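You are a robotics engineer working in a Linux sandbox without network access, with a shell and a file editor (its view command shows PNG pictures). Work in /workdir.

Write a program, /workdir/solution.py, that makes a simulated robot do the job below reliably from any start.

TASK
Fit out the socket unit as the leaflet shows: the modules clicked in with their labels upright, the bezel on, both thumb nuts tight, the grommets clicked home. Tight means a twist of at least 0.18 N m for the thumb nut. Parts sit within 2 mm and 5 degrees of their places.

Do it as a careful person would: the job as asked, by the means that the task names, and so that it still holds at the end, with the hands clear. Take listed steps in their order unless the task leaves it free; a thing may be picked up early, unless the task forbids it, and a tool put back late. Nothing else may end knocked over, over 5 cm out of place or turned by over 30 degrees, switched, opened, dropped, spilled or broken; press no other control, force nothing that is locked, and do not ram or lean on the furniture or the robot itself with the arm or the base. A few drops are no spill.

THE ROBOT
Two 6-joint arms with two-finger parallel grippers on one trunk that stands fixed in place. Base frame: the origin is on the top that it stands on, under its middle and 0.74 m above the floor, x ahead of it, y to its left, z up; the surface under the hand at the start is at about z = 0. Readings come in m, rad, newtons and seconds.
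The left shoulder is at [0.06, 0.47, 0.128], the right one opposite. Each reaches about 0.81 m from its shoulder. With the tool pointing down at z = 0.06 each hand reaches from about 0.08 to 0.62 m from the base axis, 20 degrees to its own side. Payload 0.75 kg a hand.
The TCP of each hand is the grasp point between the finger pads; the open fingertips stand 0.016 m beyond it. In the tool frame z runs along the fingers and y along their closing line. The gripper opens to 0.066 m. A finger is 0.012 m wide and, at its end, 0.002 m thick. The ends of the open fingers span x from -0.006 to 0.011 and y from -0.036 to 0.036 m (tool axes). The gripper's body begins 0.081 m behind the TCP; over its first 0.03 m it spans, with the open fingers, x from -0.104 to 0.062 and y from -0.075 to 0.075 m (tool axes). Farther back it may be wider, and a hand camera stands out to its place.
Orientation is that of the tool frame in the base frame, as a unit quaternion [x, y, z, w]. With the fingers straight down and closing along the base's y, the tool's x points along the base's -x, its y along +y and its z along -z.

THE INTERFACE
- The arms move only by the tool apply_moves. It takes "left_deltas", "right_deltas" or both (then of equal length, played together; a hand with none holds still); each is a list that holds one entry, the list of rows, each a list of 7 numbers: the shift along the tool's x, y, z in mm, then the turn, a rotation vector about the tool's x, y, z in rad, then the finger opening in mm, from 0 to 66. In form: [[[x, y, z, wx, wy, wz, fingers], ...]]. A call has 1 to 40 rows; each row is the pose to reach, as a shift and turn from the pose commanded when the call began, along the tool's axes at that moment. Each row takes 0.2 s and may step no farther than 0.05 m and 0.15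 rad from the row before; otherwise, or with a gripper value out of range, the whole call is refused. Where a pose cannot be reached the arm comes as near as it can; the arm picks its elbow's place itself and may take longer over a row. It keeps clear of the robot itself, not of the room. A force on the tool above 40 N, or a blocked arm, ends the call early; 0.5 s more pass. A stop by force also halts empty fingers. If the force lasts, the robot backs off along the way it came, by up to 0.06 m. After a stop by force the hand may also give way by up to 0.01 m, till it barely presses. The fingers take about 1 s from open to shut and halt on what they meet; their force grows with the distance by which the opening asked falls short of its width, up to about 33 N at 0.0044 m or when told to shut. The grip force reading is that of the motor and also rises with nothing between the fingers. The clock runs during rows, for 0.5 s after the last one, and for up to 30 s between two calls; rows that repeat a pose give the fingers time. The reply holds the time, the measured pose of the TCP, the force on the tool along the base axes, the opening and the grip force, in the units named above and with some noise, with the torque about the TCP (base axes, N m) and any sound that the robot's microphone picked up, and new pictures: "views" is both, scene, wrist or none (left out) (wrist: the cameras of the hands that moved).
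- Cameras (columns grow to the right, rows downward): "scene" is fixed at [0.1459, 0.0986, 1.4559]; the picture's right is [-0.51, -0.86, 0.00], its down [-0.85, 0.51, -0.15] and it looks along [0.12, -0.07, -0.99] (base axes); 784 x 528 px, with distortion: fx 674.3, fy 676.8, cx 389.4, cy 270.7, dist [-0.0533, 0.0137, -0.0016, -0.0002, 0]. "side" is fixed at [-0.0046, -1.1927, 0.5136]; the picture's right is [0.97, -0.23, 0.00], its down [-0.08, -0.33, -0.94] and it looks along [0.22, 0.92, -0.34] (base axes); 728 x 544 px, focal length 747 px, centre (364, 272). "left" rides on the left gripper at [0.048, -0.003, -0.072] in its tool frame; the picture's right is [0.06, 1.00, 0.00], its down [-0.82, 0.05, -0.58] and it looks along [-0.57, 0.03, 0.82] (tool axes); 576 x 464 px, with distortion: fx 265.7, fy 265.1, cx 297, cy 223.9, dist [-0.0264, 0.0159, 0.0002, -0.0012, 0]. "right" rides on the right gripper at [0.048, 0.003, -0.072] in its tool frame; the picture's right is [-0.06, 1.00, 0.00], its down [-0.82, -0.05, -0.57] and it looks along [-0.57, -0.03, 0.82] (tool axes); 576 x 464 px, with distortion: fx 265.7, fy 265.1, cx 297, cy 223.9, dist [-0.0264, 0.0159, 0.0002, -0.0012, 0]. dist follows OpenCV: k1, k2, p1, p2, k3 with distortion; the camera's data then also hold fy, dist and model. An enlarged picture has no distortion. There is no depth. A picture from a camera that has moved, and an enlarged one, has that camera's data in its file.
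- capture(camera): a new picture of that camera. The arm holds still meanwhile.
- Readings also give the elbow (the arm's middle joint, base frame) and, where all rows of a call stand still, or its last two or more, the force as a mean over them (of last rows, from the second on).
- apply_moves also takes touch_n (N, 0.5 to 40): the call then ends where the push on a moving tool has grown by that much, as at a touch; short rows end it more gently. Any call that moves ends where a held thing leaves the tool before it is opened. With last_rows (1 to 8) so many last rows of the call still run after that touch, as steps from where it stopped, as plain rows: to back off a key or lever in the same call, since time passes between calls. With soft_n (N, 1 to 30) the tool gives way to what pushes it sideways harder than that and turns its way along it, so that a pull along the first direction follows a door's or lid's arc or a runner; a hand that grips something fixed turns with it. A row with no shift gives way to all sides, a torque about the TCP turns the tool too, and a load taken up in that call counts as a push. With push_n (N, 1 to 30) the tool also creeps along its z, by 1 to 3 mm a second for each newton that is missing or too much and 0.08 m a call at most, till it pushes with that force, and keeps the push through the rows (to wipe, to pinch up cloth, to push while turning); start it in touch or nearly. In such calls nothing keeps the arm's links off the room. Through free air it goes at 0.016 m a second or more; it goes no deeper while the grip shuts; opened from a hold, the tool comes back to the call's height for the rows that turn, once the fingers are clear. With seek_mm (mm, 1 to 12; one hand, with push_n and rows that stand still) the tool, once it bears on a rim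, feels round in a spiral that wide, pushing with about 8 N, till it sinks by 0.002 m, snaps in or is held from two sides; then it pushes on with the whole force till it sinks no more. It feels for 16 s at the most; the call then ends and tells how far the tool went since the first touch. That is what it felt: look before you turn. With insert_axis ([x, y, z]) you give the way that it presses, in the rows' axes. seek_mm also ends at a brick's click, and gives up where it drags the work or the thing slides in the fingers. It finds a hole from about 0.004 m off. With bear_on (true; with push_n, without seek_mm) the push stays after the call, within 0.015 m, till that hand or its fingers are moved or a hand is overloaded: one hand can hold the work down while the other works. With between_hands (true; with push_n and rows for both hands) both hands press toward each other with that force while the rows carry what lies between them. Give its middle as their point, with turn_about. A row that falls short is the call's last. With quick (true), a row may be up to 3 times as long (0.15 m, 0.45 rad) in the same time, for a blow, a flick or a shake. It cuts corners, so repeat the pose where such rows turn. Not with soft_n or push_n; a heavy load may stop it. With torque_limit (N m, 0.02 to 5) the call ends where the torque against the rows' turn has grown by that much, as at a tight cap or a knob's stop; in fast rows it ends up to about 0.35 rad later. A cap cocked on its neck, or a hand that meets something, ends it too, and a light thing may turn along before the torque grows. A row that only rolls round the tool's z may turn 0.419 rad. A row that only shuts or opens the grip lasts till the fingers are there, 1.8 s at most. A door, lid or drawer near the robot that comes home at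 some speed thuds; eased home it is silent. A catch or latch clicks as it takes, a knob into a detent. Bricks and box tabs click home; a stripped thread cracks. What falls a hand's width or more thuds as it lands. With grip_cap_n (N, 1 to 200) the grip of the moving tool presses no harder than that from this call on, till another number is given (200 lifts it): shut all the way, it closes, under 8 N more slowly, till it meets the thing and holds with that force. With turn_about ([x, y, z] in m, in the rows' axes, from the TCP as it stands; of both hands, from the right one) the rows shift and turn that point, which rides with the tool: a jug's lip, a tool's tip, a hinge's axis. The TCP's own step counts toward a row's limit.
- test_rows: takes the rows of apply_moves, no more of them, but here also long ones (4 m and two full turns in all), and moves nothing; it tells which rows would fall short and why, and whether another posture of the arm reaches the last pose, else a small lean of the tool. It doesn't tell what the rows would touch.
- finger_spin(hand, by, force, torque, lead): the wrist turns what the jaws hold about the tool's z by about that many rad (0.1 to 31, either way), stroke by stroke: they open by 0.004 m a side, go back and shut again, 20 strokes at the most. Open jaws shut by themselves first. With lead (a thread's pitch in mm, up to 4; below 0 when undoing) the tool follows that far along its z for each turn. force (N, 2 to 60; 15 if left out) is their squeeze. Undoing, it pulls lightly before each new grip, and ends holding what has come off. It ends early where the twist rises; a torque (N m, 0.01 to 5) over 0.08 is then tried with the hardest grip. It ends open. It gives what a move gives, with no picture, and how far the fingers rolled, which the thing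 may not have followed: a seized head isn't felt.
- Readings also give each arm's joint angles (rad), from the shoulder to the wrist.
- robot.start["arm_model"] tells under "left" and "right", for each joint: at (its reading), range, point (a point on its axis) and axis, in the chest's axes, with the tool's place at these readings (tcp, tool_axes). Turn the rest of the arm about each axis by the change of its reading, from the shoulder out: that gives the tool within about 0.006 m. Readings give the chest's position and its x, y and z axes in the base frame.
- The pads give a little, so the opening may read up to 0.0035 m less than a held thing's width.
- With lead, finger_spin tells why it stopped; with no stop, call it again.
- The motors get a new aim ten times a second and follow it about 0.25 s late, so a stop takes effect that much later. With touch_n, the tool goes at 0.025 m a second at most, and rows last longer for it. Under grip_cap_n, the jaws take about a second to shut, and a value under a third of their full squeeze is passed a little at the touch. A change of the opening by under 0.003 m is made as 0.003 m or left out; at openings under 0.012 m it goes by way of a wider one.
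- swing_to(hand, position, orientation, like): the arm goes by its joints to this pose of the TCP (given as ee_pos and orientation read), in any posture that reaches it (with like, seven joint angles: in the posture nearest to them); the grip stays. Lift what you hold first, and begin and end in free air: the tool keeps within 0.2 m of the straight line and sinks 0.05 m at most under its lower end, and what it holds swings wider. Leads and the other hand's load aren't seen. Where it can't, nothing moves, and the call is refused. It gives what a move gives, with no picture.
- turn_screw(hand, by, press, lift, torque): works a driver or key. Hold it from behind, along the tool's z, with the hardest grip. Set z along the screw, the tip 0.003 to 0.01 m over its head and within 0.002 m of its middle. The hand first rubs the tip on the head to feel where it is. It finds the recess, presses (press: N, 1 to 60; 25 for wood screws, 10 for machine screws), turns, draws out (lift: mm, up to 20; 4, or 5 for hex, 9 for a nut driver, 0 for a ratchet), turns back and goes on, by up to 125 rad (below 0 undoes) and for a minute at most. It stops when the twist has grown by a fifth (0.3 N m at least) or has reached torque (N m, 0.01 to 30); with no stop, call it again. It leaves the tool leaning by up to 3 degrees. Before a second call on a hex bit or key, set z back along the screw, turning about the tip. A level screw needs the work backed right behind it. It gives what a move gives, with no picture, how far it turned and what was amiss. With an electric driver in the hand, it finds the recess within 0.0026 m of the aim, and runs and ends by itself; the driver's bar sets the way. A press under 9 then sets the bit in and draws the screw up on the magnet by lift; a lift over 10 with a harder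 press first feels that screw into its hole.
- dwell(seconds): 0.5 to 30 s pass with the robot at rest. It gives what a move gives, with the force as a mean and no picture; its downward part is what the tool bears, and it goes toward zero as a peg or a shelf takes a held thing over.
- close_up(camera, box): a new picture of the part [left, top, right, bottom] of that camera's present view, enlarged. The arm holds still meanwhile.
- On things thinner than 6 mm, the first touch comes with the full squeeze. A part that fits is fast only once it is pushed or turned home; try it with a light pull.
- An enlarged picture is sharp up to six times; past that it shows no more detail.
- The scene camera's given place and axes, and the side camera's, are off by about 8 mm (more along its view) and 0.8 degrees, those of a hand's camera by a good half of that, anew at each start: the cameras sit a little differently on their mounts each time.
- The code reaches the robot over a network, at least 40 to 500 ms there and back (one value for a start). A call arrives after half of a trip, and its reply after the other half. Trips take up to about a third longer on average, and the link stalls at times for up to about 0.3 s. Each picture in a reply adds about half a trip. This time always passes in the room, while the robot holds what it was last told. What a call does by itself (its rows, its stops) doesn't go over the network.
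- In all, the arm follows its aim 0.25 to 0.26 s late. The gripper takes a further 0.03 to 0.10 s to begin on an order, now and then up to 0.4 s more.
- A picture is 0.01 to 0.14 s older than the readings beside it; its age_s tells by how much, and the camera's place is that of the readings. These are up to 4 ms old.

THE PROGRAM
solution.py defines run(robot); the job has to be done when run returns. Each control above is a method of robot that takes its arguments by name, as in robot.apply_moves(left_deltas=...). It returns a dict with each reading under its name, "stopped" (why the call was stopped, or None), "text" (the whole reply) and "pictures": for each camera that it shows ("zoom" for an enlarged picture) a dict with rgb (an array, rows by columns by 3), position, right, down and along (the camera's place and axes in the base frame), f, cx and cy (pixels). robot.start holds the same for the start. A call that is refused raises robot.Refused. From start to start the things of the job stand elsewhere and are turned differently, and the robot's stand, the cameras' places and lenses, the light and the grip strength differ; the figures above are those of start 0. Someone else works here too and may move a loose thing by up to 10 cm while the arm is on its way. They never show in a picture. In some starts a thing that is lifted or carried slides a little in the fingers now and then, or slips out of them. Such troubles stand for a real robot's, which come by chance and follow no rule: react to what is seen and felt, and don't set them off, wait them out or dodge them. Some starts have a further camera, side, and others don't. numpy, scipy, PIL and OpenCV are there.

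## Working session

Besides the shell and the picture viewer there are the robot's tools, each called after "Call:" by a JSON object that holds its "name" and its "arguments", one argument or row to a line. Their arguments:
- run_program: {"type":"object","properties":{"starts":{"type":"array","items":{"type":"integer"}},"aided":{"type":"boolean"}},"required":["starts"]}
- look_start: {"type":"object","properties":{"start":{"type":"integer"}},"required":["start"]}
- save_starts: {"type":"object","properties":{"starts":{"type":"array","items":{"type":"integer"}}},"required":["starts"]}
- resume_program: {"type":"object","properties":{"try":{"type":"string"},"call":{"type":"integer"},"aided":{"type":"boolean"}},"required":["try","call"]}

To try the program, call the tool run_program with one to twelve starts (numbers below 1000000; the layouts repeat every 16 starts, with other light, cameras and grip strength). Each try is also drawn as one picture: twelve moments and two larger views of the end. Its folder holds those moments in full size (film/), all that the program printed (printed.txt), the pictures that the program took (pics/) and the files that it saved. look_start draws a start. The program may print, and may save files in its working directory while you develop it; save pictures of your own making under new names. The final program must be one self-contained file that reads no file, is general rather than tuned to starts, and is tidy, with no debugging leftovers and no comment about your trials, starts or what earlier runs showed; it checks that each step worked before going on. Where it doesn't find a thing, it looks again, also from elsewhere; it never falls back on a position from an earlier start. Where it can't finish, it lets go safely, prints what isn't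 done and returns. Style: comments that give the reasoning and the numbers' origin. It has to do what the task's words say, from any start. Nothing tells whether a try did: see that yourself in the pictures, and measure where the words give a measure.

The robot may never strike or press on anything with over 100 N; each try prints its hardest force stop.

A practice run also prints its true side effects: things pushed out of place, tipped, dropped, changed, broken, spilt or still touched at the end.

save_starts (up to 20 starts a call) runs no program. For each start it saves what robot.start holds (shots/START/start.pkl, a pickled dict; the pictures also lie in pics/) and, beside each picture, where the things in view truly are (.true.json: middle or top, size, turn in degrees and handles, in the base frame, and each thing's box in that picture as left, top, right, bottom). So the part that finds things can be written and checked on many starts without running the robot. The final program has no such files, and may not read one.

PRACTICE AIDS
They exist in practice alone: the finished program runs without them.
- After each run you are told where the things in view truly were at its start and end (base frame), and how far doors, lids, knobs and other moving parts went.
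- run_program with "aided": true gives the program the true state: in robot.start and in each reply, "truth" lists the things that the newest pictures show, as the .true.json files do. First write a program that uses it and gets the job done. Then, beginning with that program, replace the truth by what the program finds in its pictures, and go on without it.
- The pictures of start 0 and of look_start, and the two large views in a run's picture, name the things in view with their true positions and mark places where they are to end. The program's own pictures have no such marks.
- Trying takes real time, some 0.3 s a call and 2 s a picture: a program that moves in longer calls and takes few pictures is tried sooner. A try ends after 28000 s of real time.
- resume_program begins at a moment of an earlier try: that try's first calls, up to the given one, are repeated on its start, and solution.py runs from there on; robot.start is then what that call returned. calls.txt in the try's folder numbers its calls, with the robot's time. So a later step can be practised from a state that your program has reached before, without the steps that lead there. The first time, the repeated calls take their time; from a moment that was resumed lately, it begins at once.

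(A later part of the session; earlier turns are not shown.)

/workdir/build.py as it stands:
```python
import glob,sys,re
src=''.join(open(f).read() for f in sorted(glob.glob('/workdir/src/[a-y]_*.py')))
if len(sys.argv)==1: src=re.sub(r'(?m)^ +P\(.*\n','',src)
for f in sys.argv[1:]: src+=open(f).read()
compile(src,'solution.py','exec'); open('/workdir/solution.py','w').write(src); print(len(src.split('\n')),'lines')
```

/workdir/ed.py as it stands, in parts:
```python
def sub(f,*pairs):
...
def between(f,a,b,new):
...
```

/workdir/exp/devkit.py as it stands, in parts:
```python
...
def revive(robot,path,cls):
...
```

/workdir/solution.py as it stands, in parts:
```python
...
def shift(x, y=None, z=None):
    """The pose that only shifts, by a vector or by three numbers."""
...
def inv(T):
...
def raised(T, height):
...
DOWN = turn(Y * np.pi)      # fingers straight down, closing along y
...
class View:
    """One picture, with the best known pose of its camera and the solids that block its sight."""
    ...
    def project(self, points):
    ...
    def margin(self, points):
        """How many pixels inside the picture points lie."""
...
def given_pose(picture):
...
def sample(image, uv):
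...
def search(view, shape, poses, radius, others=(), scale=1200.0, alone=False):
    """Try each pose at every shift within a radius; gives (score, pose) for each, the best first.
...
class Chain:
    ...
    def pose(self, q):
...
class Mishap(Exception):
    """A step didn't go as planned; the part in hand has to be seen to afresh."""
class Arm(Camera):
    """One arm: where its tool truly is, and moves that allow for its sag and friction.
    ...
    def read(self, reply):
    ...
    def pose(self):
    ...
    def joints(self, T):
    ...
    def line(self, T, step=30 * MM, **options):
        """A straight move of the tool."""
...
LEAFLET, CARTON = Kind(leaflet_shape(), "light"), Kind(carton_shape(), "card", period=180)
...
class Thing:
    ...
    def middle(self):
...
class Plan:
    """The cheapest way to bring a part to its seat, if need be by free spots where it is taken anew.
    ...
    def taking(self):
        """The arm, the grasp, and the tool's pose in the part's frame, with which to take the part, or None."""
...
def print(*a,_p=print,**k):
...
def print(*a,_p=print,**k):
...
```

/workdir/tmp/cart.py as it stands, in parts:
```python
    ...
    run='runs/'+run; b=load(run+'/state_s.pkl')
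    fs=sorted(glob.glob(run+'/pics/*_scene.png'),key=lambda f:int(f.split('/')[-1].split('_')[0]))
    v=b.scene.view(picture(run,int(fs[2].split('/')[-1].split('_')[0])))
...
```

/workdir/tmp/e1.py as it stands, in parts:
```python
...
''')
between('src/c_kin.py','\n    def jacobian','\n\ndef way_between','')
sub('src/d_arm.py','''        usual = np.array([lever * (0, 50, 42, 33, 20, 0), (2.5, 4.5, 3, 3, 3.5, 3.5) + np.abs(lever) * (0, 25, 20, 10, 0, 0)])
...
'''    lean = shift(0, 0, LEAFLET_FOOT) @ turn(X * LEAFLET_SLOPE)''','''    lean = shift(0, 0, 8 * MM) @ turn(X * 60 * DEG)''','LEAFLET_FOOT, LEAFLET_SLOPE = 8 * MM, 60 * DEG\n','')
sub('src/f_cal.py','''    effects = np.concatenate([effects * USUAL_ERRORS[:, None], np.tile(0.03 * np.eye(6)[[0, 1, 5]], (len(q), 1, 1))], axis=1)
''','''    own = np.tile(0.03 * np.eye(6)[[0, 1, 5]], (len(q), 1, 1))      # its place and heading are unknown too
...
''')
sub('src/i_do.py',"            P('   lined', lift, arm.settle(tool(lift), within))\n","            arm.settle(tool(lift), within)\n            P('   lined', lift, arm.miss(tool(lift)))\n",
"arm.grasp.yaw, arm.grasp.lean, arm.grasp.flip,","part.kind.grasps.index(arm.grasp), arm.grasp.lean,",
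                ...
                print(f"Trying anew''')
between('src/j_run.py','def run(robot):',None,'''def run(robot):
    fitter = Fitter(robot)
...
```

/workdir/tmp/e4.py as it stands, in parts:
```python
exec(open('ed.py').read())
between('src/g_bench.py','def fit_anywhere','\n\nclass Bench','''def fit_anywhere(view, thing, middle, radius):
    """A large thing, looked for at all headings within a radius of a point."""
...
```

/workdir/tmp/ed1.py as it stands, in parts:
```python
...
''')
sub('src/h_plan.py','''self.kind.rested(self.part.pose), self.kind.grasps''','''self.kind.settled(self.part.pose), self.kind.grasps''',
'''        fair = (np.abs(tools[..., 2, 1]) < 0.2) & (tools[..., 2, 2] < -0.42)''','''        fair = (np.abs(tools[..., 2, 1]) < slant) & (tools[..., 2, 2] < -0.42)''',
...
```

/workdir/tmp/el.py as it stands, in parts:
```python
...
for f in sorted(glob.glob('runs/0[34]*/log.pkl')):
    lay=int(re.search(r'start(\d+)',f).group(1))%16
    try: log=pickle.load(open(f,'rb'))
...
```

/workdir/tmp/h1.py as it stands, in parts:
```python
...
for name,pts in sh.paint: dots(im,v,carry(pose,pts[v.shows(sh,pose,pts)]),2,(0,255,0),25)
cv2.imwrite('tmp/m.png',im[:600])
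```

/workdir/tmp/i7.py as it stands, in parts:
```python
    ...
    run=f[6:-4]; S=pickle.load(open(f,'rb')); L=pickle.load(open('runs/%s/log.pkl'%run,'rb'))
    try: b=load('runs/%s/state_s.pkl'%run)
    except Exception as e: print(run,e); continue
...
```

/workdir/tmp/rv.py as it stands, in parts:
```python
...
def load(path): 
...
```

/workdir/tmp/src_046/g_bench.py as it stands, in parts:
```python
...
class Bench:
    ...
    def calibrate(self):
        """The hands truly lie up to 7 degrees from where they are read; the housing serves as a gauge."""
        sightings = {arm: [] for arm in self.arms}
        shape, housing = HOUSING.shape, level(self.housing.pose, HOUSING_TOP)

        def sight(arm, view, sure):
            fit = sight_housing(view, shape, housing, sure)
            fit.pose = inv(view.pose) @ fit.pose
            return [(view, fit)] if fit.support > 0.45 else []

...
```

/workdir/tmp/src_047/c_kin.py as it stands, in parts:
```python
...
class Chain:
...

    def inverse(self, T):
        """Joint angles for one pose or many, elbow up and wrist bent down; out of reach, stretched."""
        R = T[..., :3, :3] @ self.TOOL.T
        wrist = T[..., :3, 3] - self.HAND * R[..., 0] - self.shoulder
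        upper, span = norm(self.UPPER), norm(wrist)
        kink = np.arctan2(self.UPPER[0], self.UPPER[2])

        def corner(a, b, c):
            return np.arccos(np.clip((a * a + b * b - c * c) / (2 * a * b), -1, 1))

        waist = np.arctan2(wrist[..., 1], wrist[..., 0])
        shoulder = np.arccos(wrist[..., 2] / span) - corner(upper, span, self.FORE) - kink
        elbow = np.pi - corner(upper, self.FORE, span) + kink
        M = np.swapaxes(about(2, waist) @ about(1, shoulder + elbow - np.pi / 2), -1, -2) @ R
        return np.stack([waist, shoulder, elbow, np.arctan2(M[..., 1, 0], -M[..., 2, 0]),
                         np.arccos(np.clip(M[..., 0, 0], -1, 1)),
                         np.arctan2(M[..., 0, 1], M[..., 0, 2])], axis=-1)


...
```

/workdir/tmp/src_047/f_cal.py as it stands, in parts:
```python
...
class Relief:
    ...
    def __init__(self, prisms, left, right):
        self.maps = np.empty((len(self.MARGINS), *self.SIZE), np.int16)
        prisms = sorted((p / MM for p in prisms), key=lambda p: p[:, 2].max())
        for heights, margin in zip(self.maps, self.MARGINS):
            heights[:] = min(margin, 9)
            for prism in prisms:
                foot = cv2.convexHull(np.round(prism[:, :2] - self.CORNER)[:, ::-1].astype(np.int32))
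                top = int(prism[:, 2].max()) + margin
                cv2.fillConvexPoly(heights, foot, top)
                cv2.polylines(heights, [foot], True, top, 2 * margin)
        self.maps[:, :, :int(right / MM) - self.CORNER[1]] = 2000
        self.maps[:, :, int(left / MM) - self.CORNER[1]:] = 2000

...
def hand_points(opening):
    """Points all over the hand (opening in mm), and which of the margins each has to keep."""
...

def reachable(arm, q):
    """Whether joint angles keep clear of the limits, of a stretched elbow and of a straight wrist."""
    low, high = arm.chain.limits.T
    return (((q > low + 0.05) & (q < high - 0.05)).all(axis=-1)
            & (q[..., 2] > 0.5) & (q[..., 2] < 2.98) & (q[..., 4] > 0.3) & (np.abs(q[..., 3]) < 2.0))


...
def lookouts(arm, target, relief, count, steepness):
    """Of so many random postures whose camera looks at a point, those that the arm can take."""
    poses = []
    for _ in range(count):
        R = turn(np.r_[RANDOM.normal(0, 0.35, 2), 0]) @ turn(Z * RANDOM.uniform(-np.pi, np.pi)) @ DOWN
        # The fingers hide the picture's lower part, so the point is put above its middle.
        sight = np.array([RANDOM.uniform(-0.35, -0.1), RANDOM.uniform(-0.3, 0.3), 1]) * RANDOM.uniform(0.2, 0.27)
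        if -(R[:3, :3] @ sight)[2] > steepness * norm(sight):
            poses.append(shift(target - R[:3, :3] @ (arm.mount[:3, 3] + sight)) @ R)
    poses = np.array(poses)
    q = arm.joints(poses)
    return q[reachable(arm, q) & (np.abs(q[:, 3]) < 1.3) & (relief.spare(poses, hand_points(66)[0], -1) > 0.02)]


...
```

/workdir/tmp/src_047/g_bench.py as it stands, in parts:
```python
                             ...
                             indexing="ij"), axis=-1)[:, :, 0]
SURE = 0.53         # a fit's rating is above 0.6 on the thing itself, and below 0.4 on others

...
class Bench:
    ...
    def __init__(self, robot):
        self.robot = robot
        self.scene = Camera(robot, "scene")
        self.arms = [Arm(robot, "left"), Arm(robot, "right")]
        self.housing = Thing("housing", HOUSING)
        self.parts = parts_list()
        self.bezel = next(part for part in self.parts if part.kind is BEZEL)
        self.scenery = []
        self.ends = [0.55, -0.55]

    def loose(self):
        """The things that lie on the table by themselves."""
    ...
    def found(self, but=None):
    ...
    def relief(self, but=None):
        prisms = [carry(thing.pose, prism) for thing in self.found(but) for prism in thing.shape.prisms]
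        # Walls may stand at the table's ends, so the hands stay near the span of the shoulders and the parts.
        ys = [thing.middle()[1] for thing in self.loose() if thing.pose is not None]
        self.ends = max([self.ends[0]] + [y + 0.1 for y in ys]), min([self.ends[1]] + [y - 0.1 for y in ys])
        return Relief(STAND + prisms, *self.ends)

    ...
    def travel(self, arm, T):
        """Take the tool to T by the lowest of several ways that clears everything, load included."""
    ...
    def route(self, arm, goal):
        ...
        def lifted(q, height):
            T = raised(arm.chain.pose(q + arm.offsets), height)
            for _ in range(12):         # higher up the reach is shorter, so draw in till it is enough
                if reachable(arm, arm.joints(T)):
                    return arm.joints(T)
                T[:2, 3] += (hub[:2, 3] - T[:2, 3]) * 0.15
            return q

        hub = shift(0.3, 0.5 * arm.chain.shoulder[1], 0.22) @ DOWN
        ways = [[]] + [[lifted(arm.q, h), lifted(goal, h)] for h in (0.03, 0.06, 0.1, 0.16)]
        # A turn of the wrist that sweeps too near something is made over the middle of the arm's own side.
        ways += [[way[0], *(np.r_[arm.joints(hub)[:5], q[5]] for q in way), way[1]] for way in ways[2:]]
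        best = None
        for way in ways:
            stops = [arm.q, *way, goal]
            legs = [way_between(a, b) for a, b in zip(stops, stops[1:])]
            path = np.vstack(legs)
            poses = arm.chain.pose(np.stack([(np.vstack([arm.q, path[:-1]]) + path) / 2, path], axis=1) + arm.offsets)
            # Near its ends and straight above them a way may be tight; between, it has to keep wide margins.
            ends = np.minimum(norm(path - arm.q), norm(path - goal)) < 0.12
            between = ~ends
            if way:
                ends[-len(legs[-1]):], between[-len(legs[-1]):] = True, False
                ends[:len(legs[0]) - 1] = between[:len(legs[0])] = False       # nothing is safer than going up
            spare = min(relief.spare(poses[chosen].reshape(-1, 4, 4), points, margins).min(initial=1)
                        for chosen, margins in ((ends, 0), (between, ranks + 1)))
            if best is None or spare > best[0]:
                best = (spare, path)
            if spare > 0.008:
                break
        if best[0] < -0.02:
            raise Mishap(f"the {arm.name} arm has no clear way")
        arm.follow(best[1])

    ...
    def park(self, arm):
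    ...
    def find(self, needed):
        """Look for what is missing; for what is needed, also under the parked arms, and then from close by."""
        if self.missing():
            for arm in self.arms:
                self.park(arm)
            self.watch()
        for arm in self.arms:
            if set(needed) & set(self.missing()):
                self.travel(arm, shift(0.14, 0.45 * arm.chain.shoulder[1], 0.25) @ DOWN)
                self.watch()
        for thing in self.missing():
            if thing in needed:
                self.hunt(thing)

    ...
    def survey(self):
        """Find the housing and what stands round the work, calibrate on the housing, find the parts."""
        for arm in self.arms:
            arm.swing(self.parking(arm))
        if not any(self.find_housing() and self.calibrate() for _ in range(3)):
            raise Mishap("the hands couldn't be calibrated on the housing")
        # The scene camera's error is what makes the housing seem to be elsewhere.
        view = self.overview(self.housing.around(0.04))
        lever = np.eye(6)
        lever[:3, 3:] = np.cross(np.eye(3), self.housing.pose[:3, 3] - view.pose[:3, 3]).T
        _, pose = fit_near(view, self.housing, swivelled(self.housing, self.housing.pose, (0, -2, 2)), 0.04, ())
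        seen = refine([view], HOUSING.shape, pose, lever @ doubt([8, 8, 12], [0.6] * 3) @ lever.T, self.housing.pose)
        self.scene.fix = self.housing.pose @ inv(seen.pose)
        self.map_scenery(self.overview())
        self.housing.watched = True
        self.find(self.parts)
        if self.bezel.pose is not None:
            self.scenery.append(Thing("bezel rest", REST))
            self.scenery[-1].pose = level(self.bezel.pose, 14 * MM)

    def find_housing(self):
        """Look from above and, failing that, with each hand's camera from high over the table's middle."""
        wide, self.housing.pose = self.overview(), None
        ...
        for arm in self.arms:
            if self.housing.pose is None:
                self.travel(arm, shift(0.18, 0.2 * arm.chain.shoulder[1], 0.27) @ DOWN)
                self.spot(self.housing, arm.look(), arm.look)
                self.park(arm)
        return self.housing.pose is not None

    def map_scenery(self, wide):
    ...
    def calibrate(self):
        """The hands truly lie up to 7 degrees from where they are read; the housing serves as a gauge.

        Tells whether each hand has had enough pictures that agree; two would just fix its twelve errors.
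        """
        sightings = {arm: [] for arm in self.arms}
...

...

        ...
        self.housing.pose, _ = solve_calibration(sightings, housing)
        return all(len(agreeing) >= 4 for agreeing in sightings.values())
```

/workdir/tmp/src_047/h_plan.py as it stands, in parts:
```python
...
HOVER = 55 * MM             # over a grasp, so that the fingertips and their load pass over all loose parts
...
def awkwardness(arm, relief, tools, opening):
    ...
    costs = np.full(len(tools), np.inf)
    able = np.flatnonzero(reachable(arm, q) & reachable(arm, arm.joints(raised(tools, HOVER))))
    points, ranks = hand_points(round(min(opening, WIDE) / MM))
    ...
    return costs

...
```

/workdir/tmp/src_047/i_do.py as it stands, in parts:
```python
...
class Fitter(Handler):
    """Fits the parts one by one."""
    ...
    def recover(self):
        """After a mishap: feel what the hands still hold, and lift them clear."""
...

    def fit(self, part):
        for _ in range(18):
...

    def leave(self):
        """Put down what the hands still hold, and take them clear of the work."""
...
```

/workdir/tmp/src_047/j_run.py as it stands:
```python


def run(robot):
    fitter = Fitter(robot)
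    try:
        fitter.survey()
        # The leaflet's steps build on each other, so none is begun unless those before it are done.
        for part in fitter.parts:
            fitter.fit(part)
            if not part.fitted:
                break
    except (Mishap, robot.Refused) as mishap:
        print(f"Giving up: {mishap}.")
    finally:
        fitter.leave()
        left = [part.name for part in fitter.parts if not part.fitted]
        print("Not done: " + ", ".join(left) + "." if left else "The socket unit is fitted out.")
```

```bash
cd /workdir; python build.py; cat > tmp/ends.py <<'E'
import glob,json,pickle
exec(open('solution.py').read())
np.set_printoptions(precision=3,suppress=True)
runs={}
for f in sorted(glob.glob('runs/04[27]_*/state_s.pkl')): runs[int(re.search(r'start(\d+)',f).group(1))%16]=f[:-12]
runs.setdefault(12,sorted(f for f in glob.glob('runs/03*_start*/state_s.pkl') if int(re.search(r'start(\d+)',f).group(1))%16==12)[-1][:-12])
G=np.stack(np.meshgrid(np.arange(0.85,-0.25,-0.005),np.arange(1.0,-1.0,-0.005),[0.],indexing='ij'),-1)[:,:,0]
tiles=[]
for l in sorted(runs):
    d=pickle.load(open(runs[l]+'/state_s.pkl','rb'))
    f=sorted(glob.glob(runs[l]+'/pics/*_scene.png'))[1]; p=json.load(open(f[:-4]+'.json')); p['rgb']=cv2.imread(f)[...,::-1].copy()
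    v=View(p,d['scene'][0]@given_pose(p),gains=d['scene'][1]*1.3)
    im=(sample(v.rgb,v.project(G))*(v.margin(G)>0)[...,None]).astype('u1')[...,::-1].copy()
    for y in (-.8,-.7,-.6,.6,.7,.8): cv2.line(im,(int((1-y)/.005),0),(int((1-y)/.005),220),(0,0,255) if abs(y)==.6 else (0,255,255),1)
    cv2.putText(im,str(l),(3,14),0,.5,(255,255,255)); tiles.append(im)
    print(l,runs[l],[(k,round(T[1,3],3)) for k,T in d['scenery'][:3]])
while len(tiles)%4: tiles.append(tiles[0]*0)
cv2.imwrite('tmp/m.png',np.vstack([np.hstack(tiles[i:i+4]) for i in range(0,len(tiles),4)]))
E
timeout 200 python tmp/ends.py
```

```text
2214 lines
0 runs/047_start96 [(0, np.float64(0.021)), (1, np.float64(0.427)), (1, np.float64(-0.435))]
1 runs/047_start97 [(0, np.float64(-0.094)), (1, np.float64(0.323)), (1, np.float64(-0.539))]
2 runs/047_start98 [(0, np.float64(-0.006)), (1, np.float64(0.482)), (1, np.float64(-0.378))]
3 runs/047_start99 [(0, np.float64(-0.053)), (1, np.float64(0.436)), (1, np.float64(-0.425))]
4 runs/047_start100 [(0, np.float64(0.01)), (1, np.float64(0.429)), (1, np.float64(-0.432))]
5 runs/047_start101 [(0, np.float64(0.009)), (1, np.float64(0.378)), (1, np.float64(-0.485))]
6 runs/047_start102 [(0, np.float64(0.015)), (1, np.float64(0.483)), (1, np.float64(-0.38))]
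7 runs/047_start103 [(0, np.float64(0.045)), (1, np.float64(0.486)), (1, np.float64(-0.377))]
8 runs/042_start88 [(0, np.float64(0.034)), (1, np.float64(0.533)), (1, np.float64(-0.329))]
9 runs/042_start89 [(0, np.float64(-0.02)), (1, np.float64(0.424)), (1, np.float64(-0.438))]
11 runs/042_start91 [(0, np.float64(0.1)), (1, np.float64(0.523)), (1, np.float64(-0.34))]
12 runs/036_start76 [(0, np.float64(-0.106)), (1, np.float64(0.325)), (1, np.float64(-0.536))]
13 runs/047_start93 [(0, np.float64(-0.019)), (1, np.float64(0.433)), (1, np.float64(-0.428))]
14 runs/047_start94 [(0, np.float64(-0.047)), (1, np.float64(0.431)), (1, np.float64(-0.431))]
15 runs/047_start95 [(0, np.float64(0.009)), (1, np.float64(0.426)), (1, np.float64(-0.436))]
```

View /workdir/tmp/m.png

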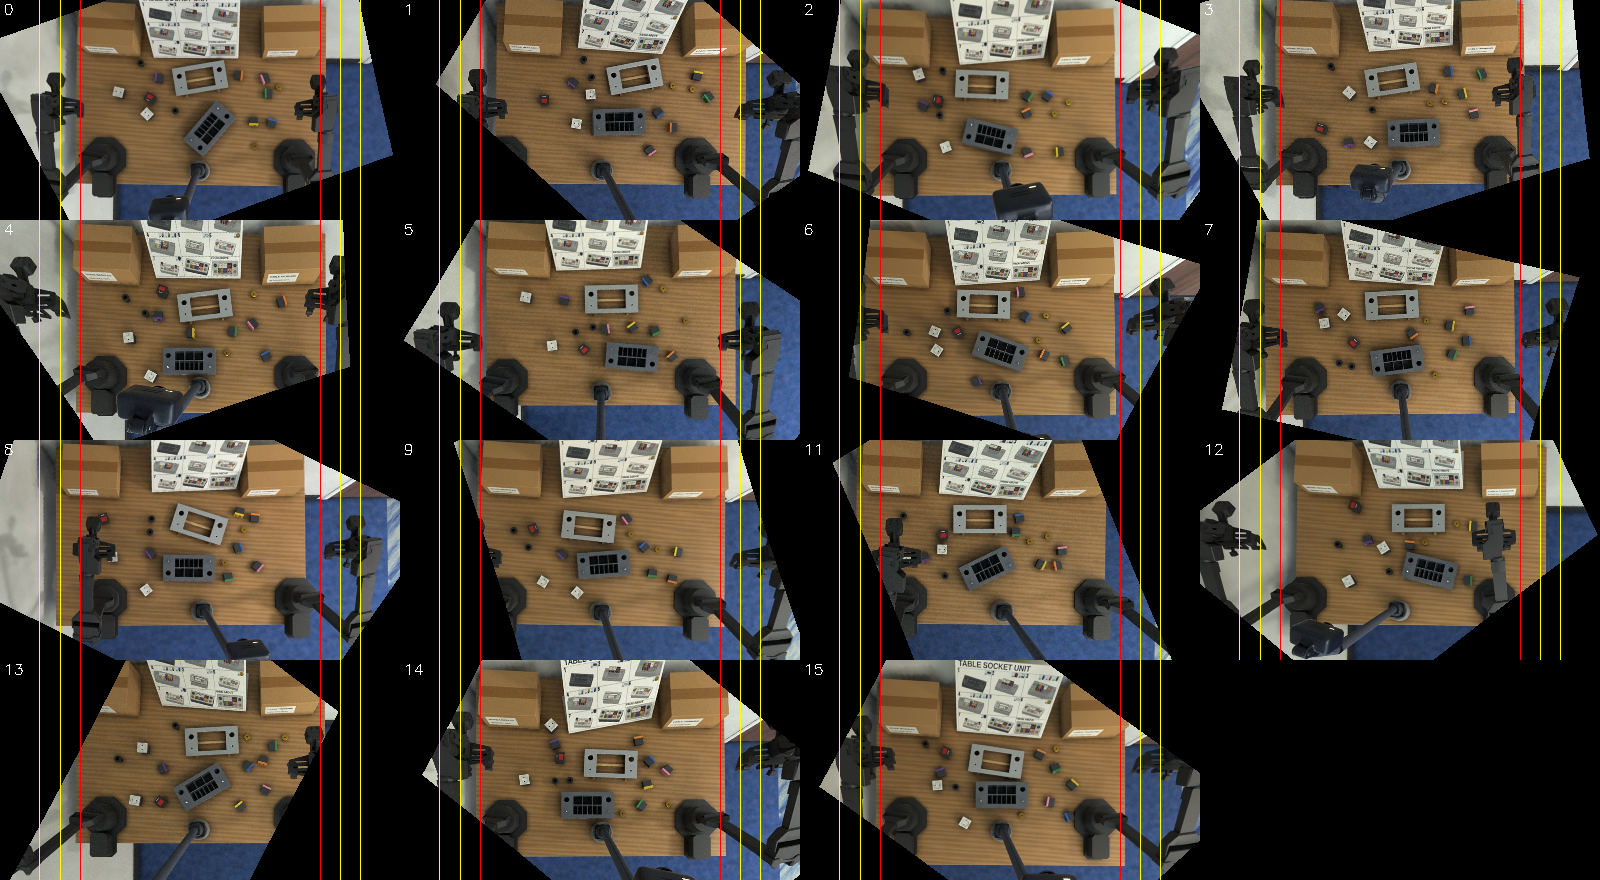

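```bash
cd /workdir; cat > tmp/e5.py <<'E'
exec(open('ed.py').read())
sub('src/c_kin.py','''    def inverse(self, T):''','''    def heel(self, q):
        """The y of the upper arm's bend, which swings out behind the shoulder when the hand is near its base."""
        return self.shoulder[1] + self.UPPER[2] * np.sin(q[..., 1]) * np.sin(q[..., 0])

    def inverse(self, T):''')
sub('src/f_cal.py','''        self.maps = np.empty(''','''        self.wall = left - 0.02     # for the middle of an upper arm
        self.maps = np.empty(''','''def reachable(arm, q):
    """Whether joint angles keep clear of the limits, of a stretched elbow and of a straight wrist."""
    low, high = arm.chain.limits.T
    return (((q > low + 0.05) & (q < high - 0.05)).all(axis=-1)
''','''def reachable(arm, q, relief):
    """Whether joint angles keep clear of the limits, of the wall, of a stretched elbow and of a straight wrist."""
    low, high = arm.chain.limits.T
    return (((q > low + 0.05) & (q < high - 0.05)).all(axis=-1) & (arm.chain.heel(q) < relief.wall)
''','''    return q[reachable(arm, q) & (np.abs(q[:, 3]) < 1.3) & (relief.spare(poses, hand_points(66)[0], -1) > 0.02)]''',
'''    roomy = relief.spare(poses, hand_points(66)[0], -1) > 0.02
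    return q[reachable(arm, q, relief) & (np.abs(q[:, 3]) < 1.3) & roomy]''')
sub('src/h_plan.py','reachable(arm, q) & reachable(arm, arm.joints(raised(tools, HOVER)))','reachable(arm, q, relief) & reachable(arm, arm.joints(raised(tools, HOVER)), relief)')
sub('src/g_bench.py','self.ends = [0.55, -0.55]','self.ends = 0.545, -0.545       # between which y there is room; the arms\' bases reach that far',
'''        # Walls may stand at the table's ends, so the hands stay near the span of the shoulders and the parts.
        ys = [thing.middle()[1] for thing in self.loose() if thing.pose is not None]
        self.ends = max([self.ends[0]] + [y + 0.1 for y in ys]), min([self.ends[1]] + [y - 0.1 for y in ys])
''','''        # A wall stands 50 mm past the table's left end, which is 0.19 m from a carton's middle.
        ys = [thing.middle()[1] + side * (0.22 if thing.kind is CARTON else 0.1)
              for thing in self.found() for side in (-1, 1)]
        self.ends = max([*self.ends, *ys]), min([*self.ends, *ys])
''','reachable(arm, arm.joints(T))','reachable(arm, arm.joints(T), relief)',
'''                        for chosen, margins in ((ends, 0), (between, ranks + 1)))
''','''                        for chosen, margins in ((ends, 0), (between, ranks + 1)))
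            past_wall = arm.chain.heel(path).max() - max(relief.wall, arm.chain.heel(arm.q) + 0.003)
            spare = min(spare, -0.01 - past_wall) if past_wall > 0 else spare
''','''        if not any(self.find_housing() and self.calibrate() for _ in range(3)):
            raise Mishap("the hands couldn't be calibrated on the housing")
''','''        self.find_housing()
        self.calibrate()
''','self.scene.fix = self.housing.pose @ inv(seen.pose)','self.scene.fix = self.housing.pose @ inv(seen.pose) @ self.scene.fix',
'''        return self.housing.pose is not None
''','''        if self.housing.pose is None:
            raise Mishap("the housing wasn't found")
''','''serves as a gauge.

        Tells whether each hand has had enough pictures that agree; two would just fix its twelve errors.
        """''','''serves as a gauge."""''','''        return all(len(agreeing) >= 4 for agreeing in sightings.values())
''','''        if min(map(len, sightings.values())) < 4:       # two pictures would only just fix a hand's twelve errors
            raise Mishap("too few pictures of the housing agree")
''')
between('src/i_do.py','    def fit(self, part):','    def leave','''    def attempt(self, step, *arguments):
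        """Tells whether a step went through; if not, the hands are got ready for another go."""
        try:
            step(*arguments)
        except (Mishap, self.robot.Refused, np.linalg.LinAlgError) as mishap:
            print(f"Trying anew: {mishap}.")
            self.recover()
            return False
        return True

    def fit(self, part):
        """A part takes two to five steps; the rest of the eighteen are for mishaps."""
        for _ in range(18):
            if self.attempt(self.find, [self.housing, part]):
                if self.housing.pose is None or part.pose is None:
                    print(f"The {part.name if part.pose is None else self.housing.name} wasn't found.")
                    break
                self.attempt(self.advance, part)
            if part.fitted:
                break

''')
between('src/j_run.py','def run(robot):',None,'''def run(robot):
    fitter = Fitter(robot)
    try:
        ready = any(fitter.attempt(fitter.survey) for _ in range(3))
        # The leaflet's steps build on each other, so none is begun unless those before it are done.
        for part in fitter.parts if ready else ():
            fitter.fit(part)
            if not part.fitted:
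                break
    finally:
        fitter.leave()
        left = [part.name for part in fitter.parts if not part.fitted]
        print("Not done: " + ", ".join(left) + "." if left else "The socket unit is fitted out.")
''')
E
python tmp/e5.py; python build.py; python tmp/unused.py solution.py
cat > tmp/heel.py <<'E'
import pickle,glob,re,numpy as np
for f in sorted(glob.glob('runs/0[34]*/log.pkl')):
    try: log=pickle.load(open(f,'rb')); d=pickle.load(open(f[:-7]+'state_s.pkl','rb'))
    except Exception: continue
    c=max(T[1,3] for k,T in d['scenery'] if k==1)
    q=np.array([r['left_joint angles'] for _,_,r,_ in log if 'left_elbow' in r]); y=.47-.3*np.sin(q[:,1])*np.sin(q[:,0])
    if y.max()-c>.15: print(f,int(re.search(r'start(\d+)',f).group(1))%16,'%.3f %.3f'%(y.max(),y.max()-c),(y-c>.2).sum())
E
timeout 200 python tmp/heel.py
```

```text
2227 lines
unused: ['_', 'run']
undefined: set()
runs/033_start57/log.pkl 9 0.584 0.159 0
runs/033_start58/log.pkl 10 0.635 0.194 0
runs/033_start60/log.pkl 12 0.547 0.216 1
runs/033_start61/log.pkl 13 0.599 0.164 0
runs/034_start46/log.pkl 14 0.638 0.207 1
runs/035_start62/log.pkl 14 0.634 0.202 2
runs/035_start65/log.pkl 1 0.548 0.221 2
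runs/035_start68/log.pkl 4 0.604 0.172 0
runs/035_start74/log.pkl 10 0.634 0.193 0
runs/036_start69/log.pkl 5 0.554 0.176 0
runs/036_start73/log.pkl 9 0.581 0.156 0
runs/036_start76/log.pkl 12 0.550 0.225 5
runs/036_start77/log.pkl 13 0.597 0.163 0
runs/036_start78/log.pkl 14 0.639 0.208 1
runs/036_start90/log.pkl 10 0.635 0.196 0
runs/041_start17/log.pkl 1 0.515 0.189 0
runs/041_start20/log.pkl 4 0.616 0.187 0
runs/041_start21/log.pkl 5 0.543 0.164 0
runs/042_start81/log.pkl 1 0.514 0.190 0
runs/042_start84/log.pkl 4 0.623 0.193 0
runs/042_start85/log.pkl 5 0.550 0.173 0
runs/042_start89/log.pkl 9 0.580 0.155 0
runs/046_start82/log.pkl 2 0.666 0.182 0
runs/046_start84/log.pkl 4 0.623 0.193 0
runs/046_start85/log.pkl 5 0.557 0.180 0
runs/047_start100/log.pkl 4 0.616 0.186 0
runs/047_start101/log.pkl 5 0.553 0.175 0
runs/047_start93/log.pkl 13 0.596 0.163 0
runs/047_start94/log.pkl 14 0.611 0.181 0
runs/047_start97/log.pkl 1 0.515 0.192 0
```

```bash
cd /workdir; cat > tmp/e6.py <<'E'
exec(open('ed.py').read())
sub('src/g_bench.py','''        self.scenery = []
        self.ends = 0.545, -0.545       # between which y there is room; the arms' bases reach that far
''','''        self.scenery, self.ends = [], ENDS
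''','''        self.scenery = []
        for kind''','''        self.scenery, self.ends = [], ENDS
        for kind''','''SURE = 0.53 ''','''ENDS = 0.545, -0.545        # between these y there is always room, for the arms' own bases reach that far
SURE = 0.53 ''')
E
python tmp/e6.py; python build.py exp/devkit.py; cat > tmp/rt.py <<'E'
import sys
exec(open('solution.py').read())
class R:
    class Refused(Exception): pass
    def test_rows(s,**k): return dict(text='')
for run in sys.argv[1:]:
    b=revive(R(),run+'/state_s.pkl',Fitter); out=[]
    for a in b.arms: a.adrift=False
    def follow(a,goals,**k):
        out.append('%.0f'%((a.chain.heel(np.array(goals)).max()-b.relief().wall)*1000) if a.name=='left' else '.'); a.q=a.aim=goals[-1]
    Arm.follow=follow
    L=b.arms[0]; b.relief(); print(run,np.round(b.ends,3))
    b.travel(L,shift(0.14, 0.45 * .47, 0.25) @ DOWN); b.park(L); b.travel(L,shift(0.18, 0.2 * .47, 0.27) @ DOWN); b.park(L); out.append('|')
    for p in b.parts:
        if p.pose is None: continue
        try:
            c=Plan(b,p).taking()
            if not c: out.append('NONE '+p.name); continue
            a,g,w=c; b.travel(a,raised(p.pose@w,HOVER)); b.park(a); out.append('|')
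        except Mishap as m: out.append(str(m))
        p.lift=0
    print(' '.join(out),flush=True)
E
(timeout 550 python tmp/rt.py runs/036_start76 runs/047_start97 runs/047_start94 > tmp/a0.txt 2>&1 & timeout 550 python tmp/rt.py runs/036_start90 runs/047_start100 runs/047_start101 runs/047_start98 > tmp/a1.txt 2>&1; wait); cat tmp/a0.txt tmp/a1.txt
```

```text
2333 lines
Traceback (most recent call last):
  File "/workdir/tmp/rt.py", line 7, in <module>
    b=revive(R(),run+'/state_s.pkl',Fitter); out=[]
  File "<string>", line 2283, in revive
AttributeError: 'R' object has no attribute 'start'
Traceback (most recent call last):
  File "/workdir/tmp/rt.py", line 7, in <module>
    b=revive(R(),run+'/state_s.pkl',Fitter); out=[]
  File "<string>", line 2283, in revive
AttributeError: 'R' object has no attribute 'start'
```

```bash
cd /workdir; sed -i 's/^class R:/class R:\n    start=None/' tmp/rt.py; (timeout 550 python tmp/rt.py runs/036_start76 runs/047_start97 runs/047_start94 > tmp/a0.txt 2>&1 & timeout 550 python tmp/rt.py runs/036_start90 runs/047_start100 runs/047_start101 runs/047_start98 > tmp/a1.txt 2>&1; wait); cat tmp/a0.txt tmp/a1.txt
```

```text
runs/036_start76 [ 0.55 -0.76]
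Traceback (most recent call last):
  File "/workdir/tmp/rt.py", line 14, in <module>
    b.travel(L,shift(0.14, 0.45 * .47, 0.25) @ DOWN); b.park(L); b.travel(L,shift(0.18, 0.2 * .47, 0.27) @ DOWN); b.park(L); out.append('|')
    ~~~~~~~~^^^^^^^^^^^^^^^^^^^^^^^^^^^^^^^^^^^^^^^^
  File "<string>", line 1415, in travel
  File "<string>", line 1459, in route
Mishap: the left arm has no clear way
runs/036_start90 [ 0.66 -0.65]
. -85 -77 -117 -117 | -138 -138 | -130 -130 | -2 -2 | . . | . . | -141 -141 | . . | . . | . . | . . | . . | . . | -126 -126 | -89 -89 |
runs/047_start100 [ 0.65 -0.65]
. -76 -68 -108 -108 | -52 -52 | -108 -108 | -135 -135 | . . | . . | -112 -112 | . . | -128 -128 | . . | . . | . . | . . | -138 -138 | -131 -131 |
runs/047_start101 [ 0.6 -0.7]
. -22 -15 -56 -56 | -25 -25 | -88 -88 | . . | . . | . . | -83 -83 | . . | . . | . . | . . | . . | . . | . . | -70 -70 |
runs/047_start98 [ 0.7 -0.6]
. -129 -121 -160 -160 | -99 -99 | -191 -190 | -181 -181 | . . | . . | -190 -190 | . . | . . | . . | -181 -181 | . . | . . | -190 -190 | -167 -167 |
```

```bash
cd /workdir; cat > tmp/e7.py <<'E'
exec(open('ed.py').read())
sub('src/g_bench.py','''        hub = shift(0.3, 0.5 * arm.chain.shoulder[1], 0.22) @ DOWN
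        ways = [[]] + [[lifted(arm.q, h), lifted(goal, h)] for h in (0.03, 0.06, 0.1, 0.16)]
        # A turn of the wrist that sweeps too near something is made over the middle of the arm's own side.
        ways += [[way[0], *(np.r_[arm.joints(hub)[:5], q[5]] for q in way), way[1]] for way in ways[2:]]
        best = None
        for way in ways:
''','''        def upright(q):
            return q + min(q[1] + 0.15, 0) * np.array([0, -1, 1, 0, 0, 0])

        hub = shift(0.3, 0.5 * arm.chain.shoulder[1], 0.22) @ DOWN
        plain = [[lifted(arm.q, h), lifted(goal, h)] for h in (0.03, 0.06, 0.1, 0.16)]
        # An upper arm that leans back is straightened before the waist swings it towards the wall.
        straight = [[a, upright(a), upright(b), b] for a, b in plain]
        # A turn of the wrist that sweeps too near something is made over the middle of the arm's own side.
        by_hub = [[*way[:2], *(np.r_[arm.joints(hub)[:5], q[5]] for q in way[1:3]), *way[2:]] for way in straight[1:]]
        best = None
        for way in [[], *plain, *straight, *by_hub]:
''')
E
python tmp/e7.py; python build.py exp/devkit.py;  (timeout 550 python tmp/rt.py runs/036_start76  runs/047_start94 > tmp/a0.txt 2>&1 & timeout 550 python tmp/rt.py runs/047_start97 runs/035_start65 > tmp/a1.txt 2>&1; wait); cat tmp/a0.txt tmp/a1.txt
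```

```text
2338 lines
runs/036_start76 [ 0.55 -0.76]
Traceback (most recent call last):
  File "/workdir/tmp/rt.py", line 14, in <module>
    b.travel(L,shift(0.14, 0.45 * .47, 0.25) @ DOWN); b.park(L); b.travel(L,shift(0.18, 0.2 * .47, 0.27) @ DOWN); b.park(L); out.append('|')
    ~~~~~~~~^^^^^^^^^^^^^^^^^^^^^^^^^^^^^^^^^^^^^^^^
  File "<string>", line 1415, in travel
  File "<string>", line 1464, in route
Mishap: the left arm has no clear way
runs/047_start97 [ 0.55 -0.76]
Traceback (most recent call last):
  File "/workdir/tmp/rt.py", line 14, in <module>
    b.travel(L,shift(0.14, 0.45 * .47, 0.25) @ DOWN); b.park(L); b.travel(L,shift(0.18, 0.2 * .47, 0.27) @ DOWN); b.park(L); out.append('|')
    ~~~~~~~~^^^^^^^^^^^^^^^^^^^^^^^^^^^^^^^^^^^^^^^^
  File "<string>", line 1415, in travel
  File "<string>", line 1464, in route
Mishap: the left arm has no clear way
```

```bash
cd /workdir; cat > tmp/e8.py <<'E'
exec(open('ed.py').read())
sub('src/g_bench.py','shift(0.14, 0.45 * arm.chain.shoulder[1], 0.25)','shift(0.15, 0.33 * arm.chain.shoulder[1], 0.22)')
sub('tmp/rt.py','shift(0.14, 0.45 * .47, 0.25)','shift(0.15, 0.33 * .47, 0.22)',"    b.travel(L,shift(0.15","    print([L.chain.heel(L.joints(shift(*p)@DOWN)) for p in ((.14,.21,.25),(.15,.155,.22))])\n    b.travel(L,shift(0.15")
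E
python tmp/e8.py; python build.py exp/devkit.py;  (timeout 550 python tmp/rt.py runs/036_start76  runs/047_start94 > tmp/a0.txt 2>&1 & timeout 550 python tmp/rt.py runs/047_start97 runs/035_start65 > tmp/a1.txt 2>&1; wait); cat tmp/a0.txt tmp/a1.txt
```

```text
2338 lines
runs/036_start76 [ 0.55 -0.76]
[np.float64(0.5517790708584611), np.float64(0.5013214628536904)]
. -24 -2 -4 -4 | . . | -6 -6 | -33 -33 | . . | . . | -11 -11 | . . | . . | . . | . . | . . | . . | -23 -23 | . . |
runs/047_start94 [ 0.65 -0.65]
[np.float64(0.5519189408237316), np.float64(0.5014416254504227)]
. -129 -92 -109 -109 | -108 -108 | -139 -139 | -129 -129 | -128 -128 | . . | -135 -135 | . . | . . | . . | -128 -128 | -125 -125 | . . | -116 -116 | -111 -111 |
runs/047_start97 [ 0.55 -0.76]
[np.float64(0.551517771098759), np.float64(0.5009426609731416)]
. -24 -24 -4 -4 | -25 -25 | -8 -8 | -22 -22 | . . | . . | -29 -29 | . . | . . | . . | . . | . . | . . | -29 -29 | -31 -31 |
runs/035_start65 [ 0.55 -0.75]
[np.float64(0.5514391810372439), np.float64(0.5008600224854608)]
. -26 -26 -6 -6 | -12 -12 | -24 -24 | -31 -31 | . . | . . | -31 -31 | . . | . . | . . | . . | . . | . . | -32 -32 | -30 -30 |
```

```bash
cd /workdir; python build.py exp/devkit.py exp/full.py; cp -r src tmp/src_048
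```

```text
2354 lines
```

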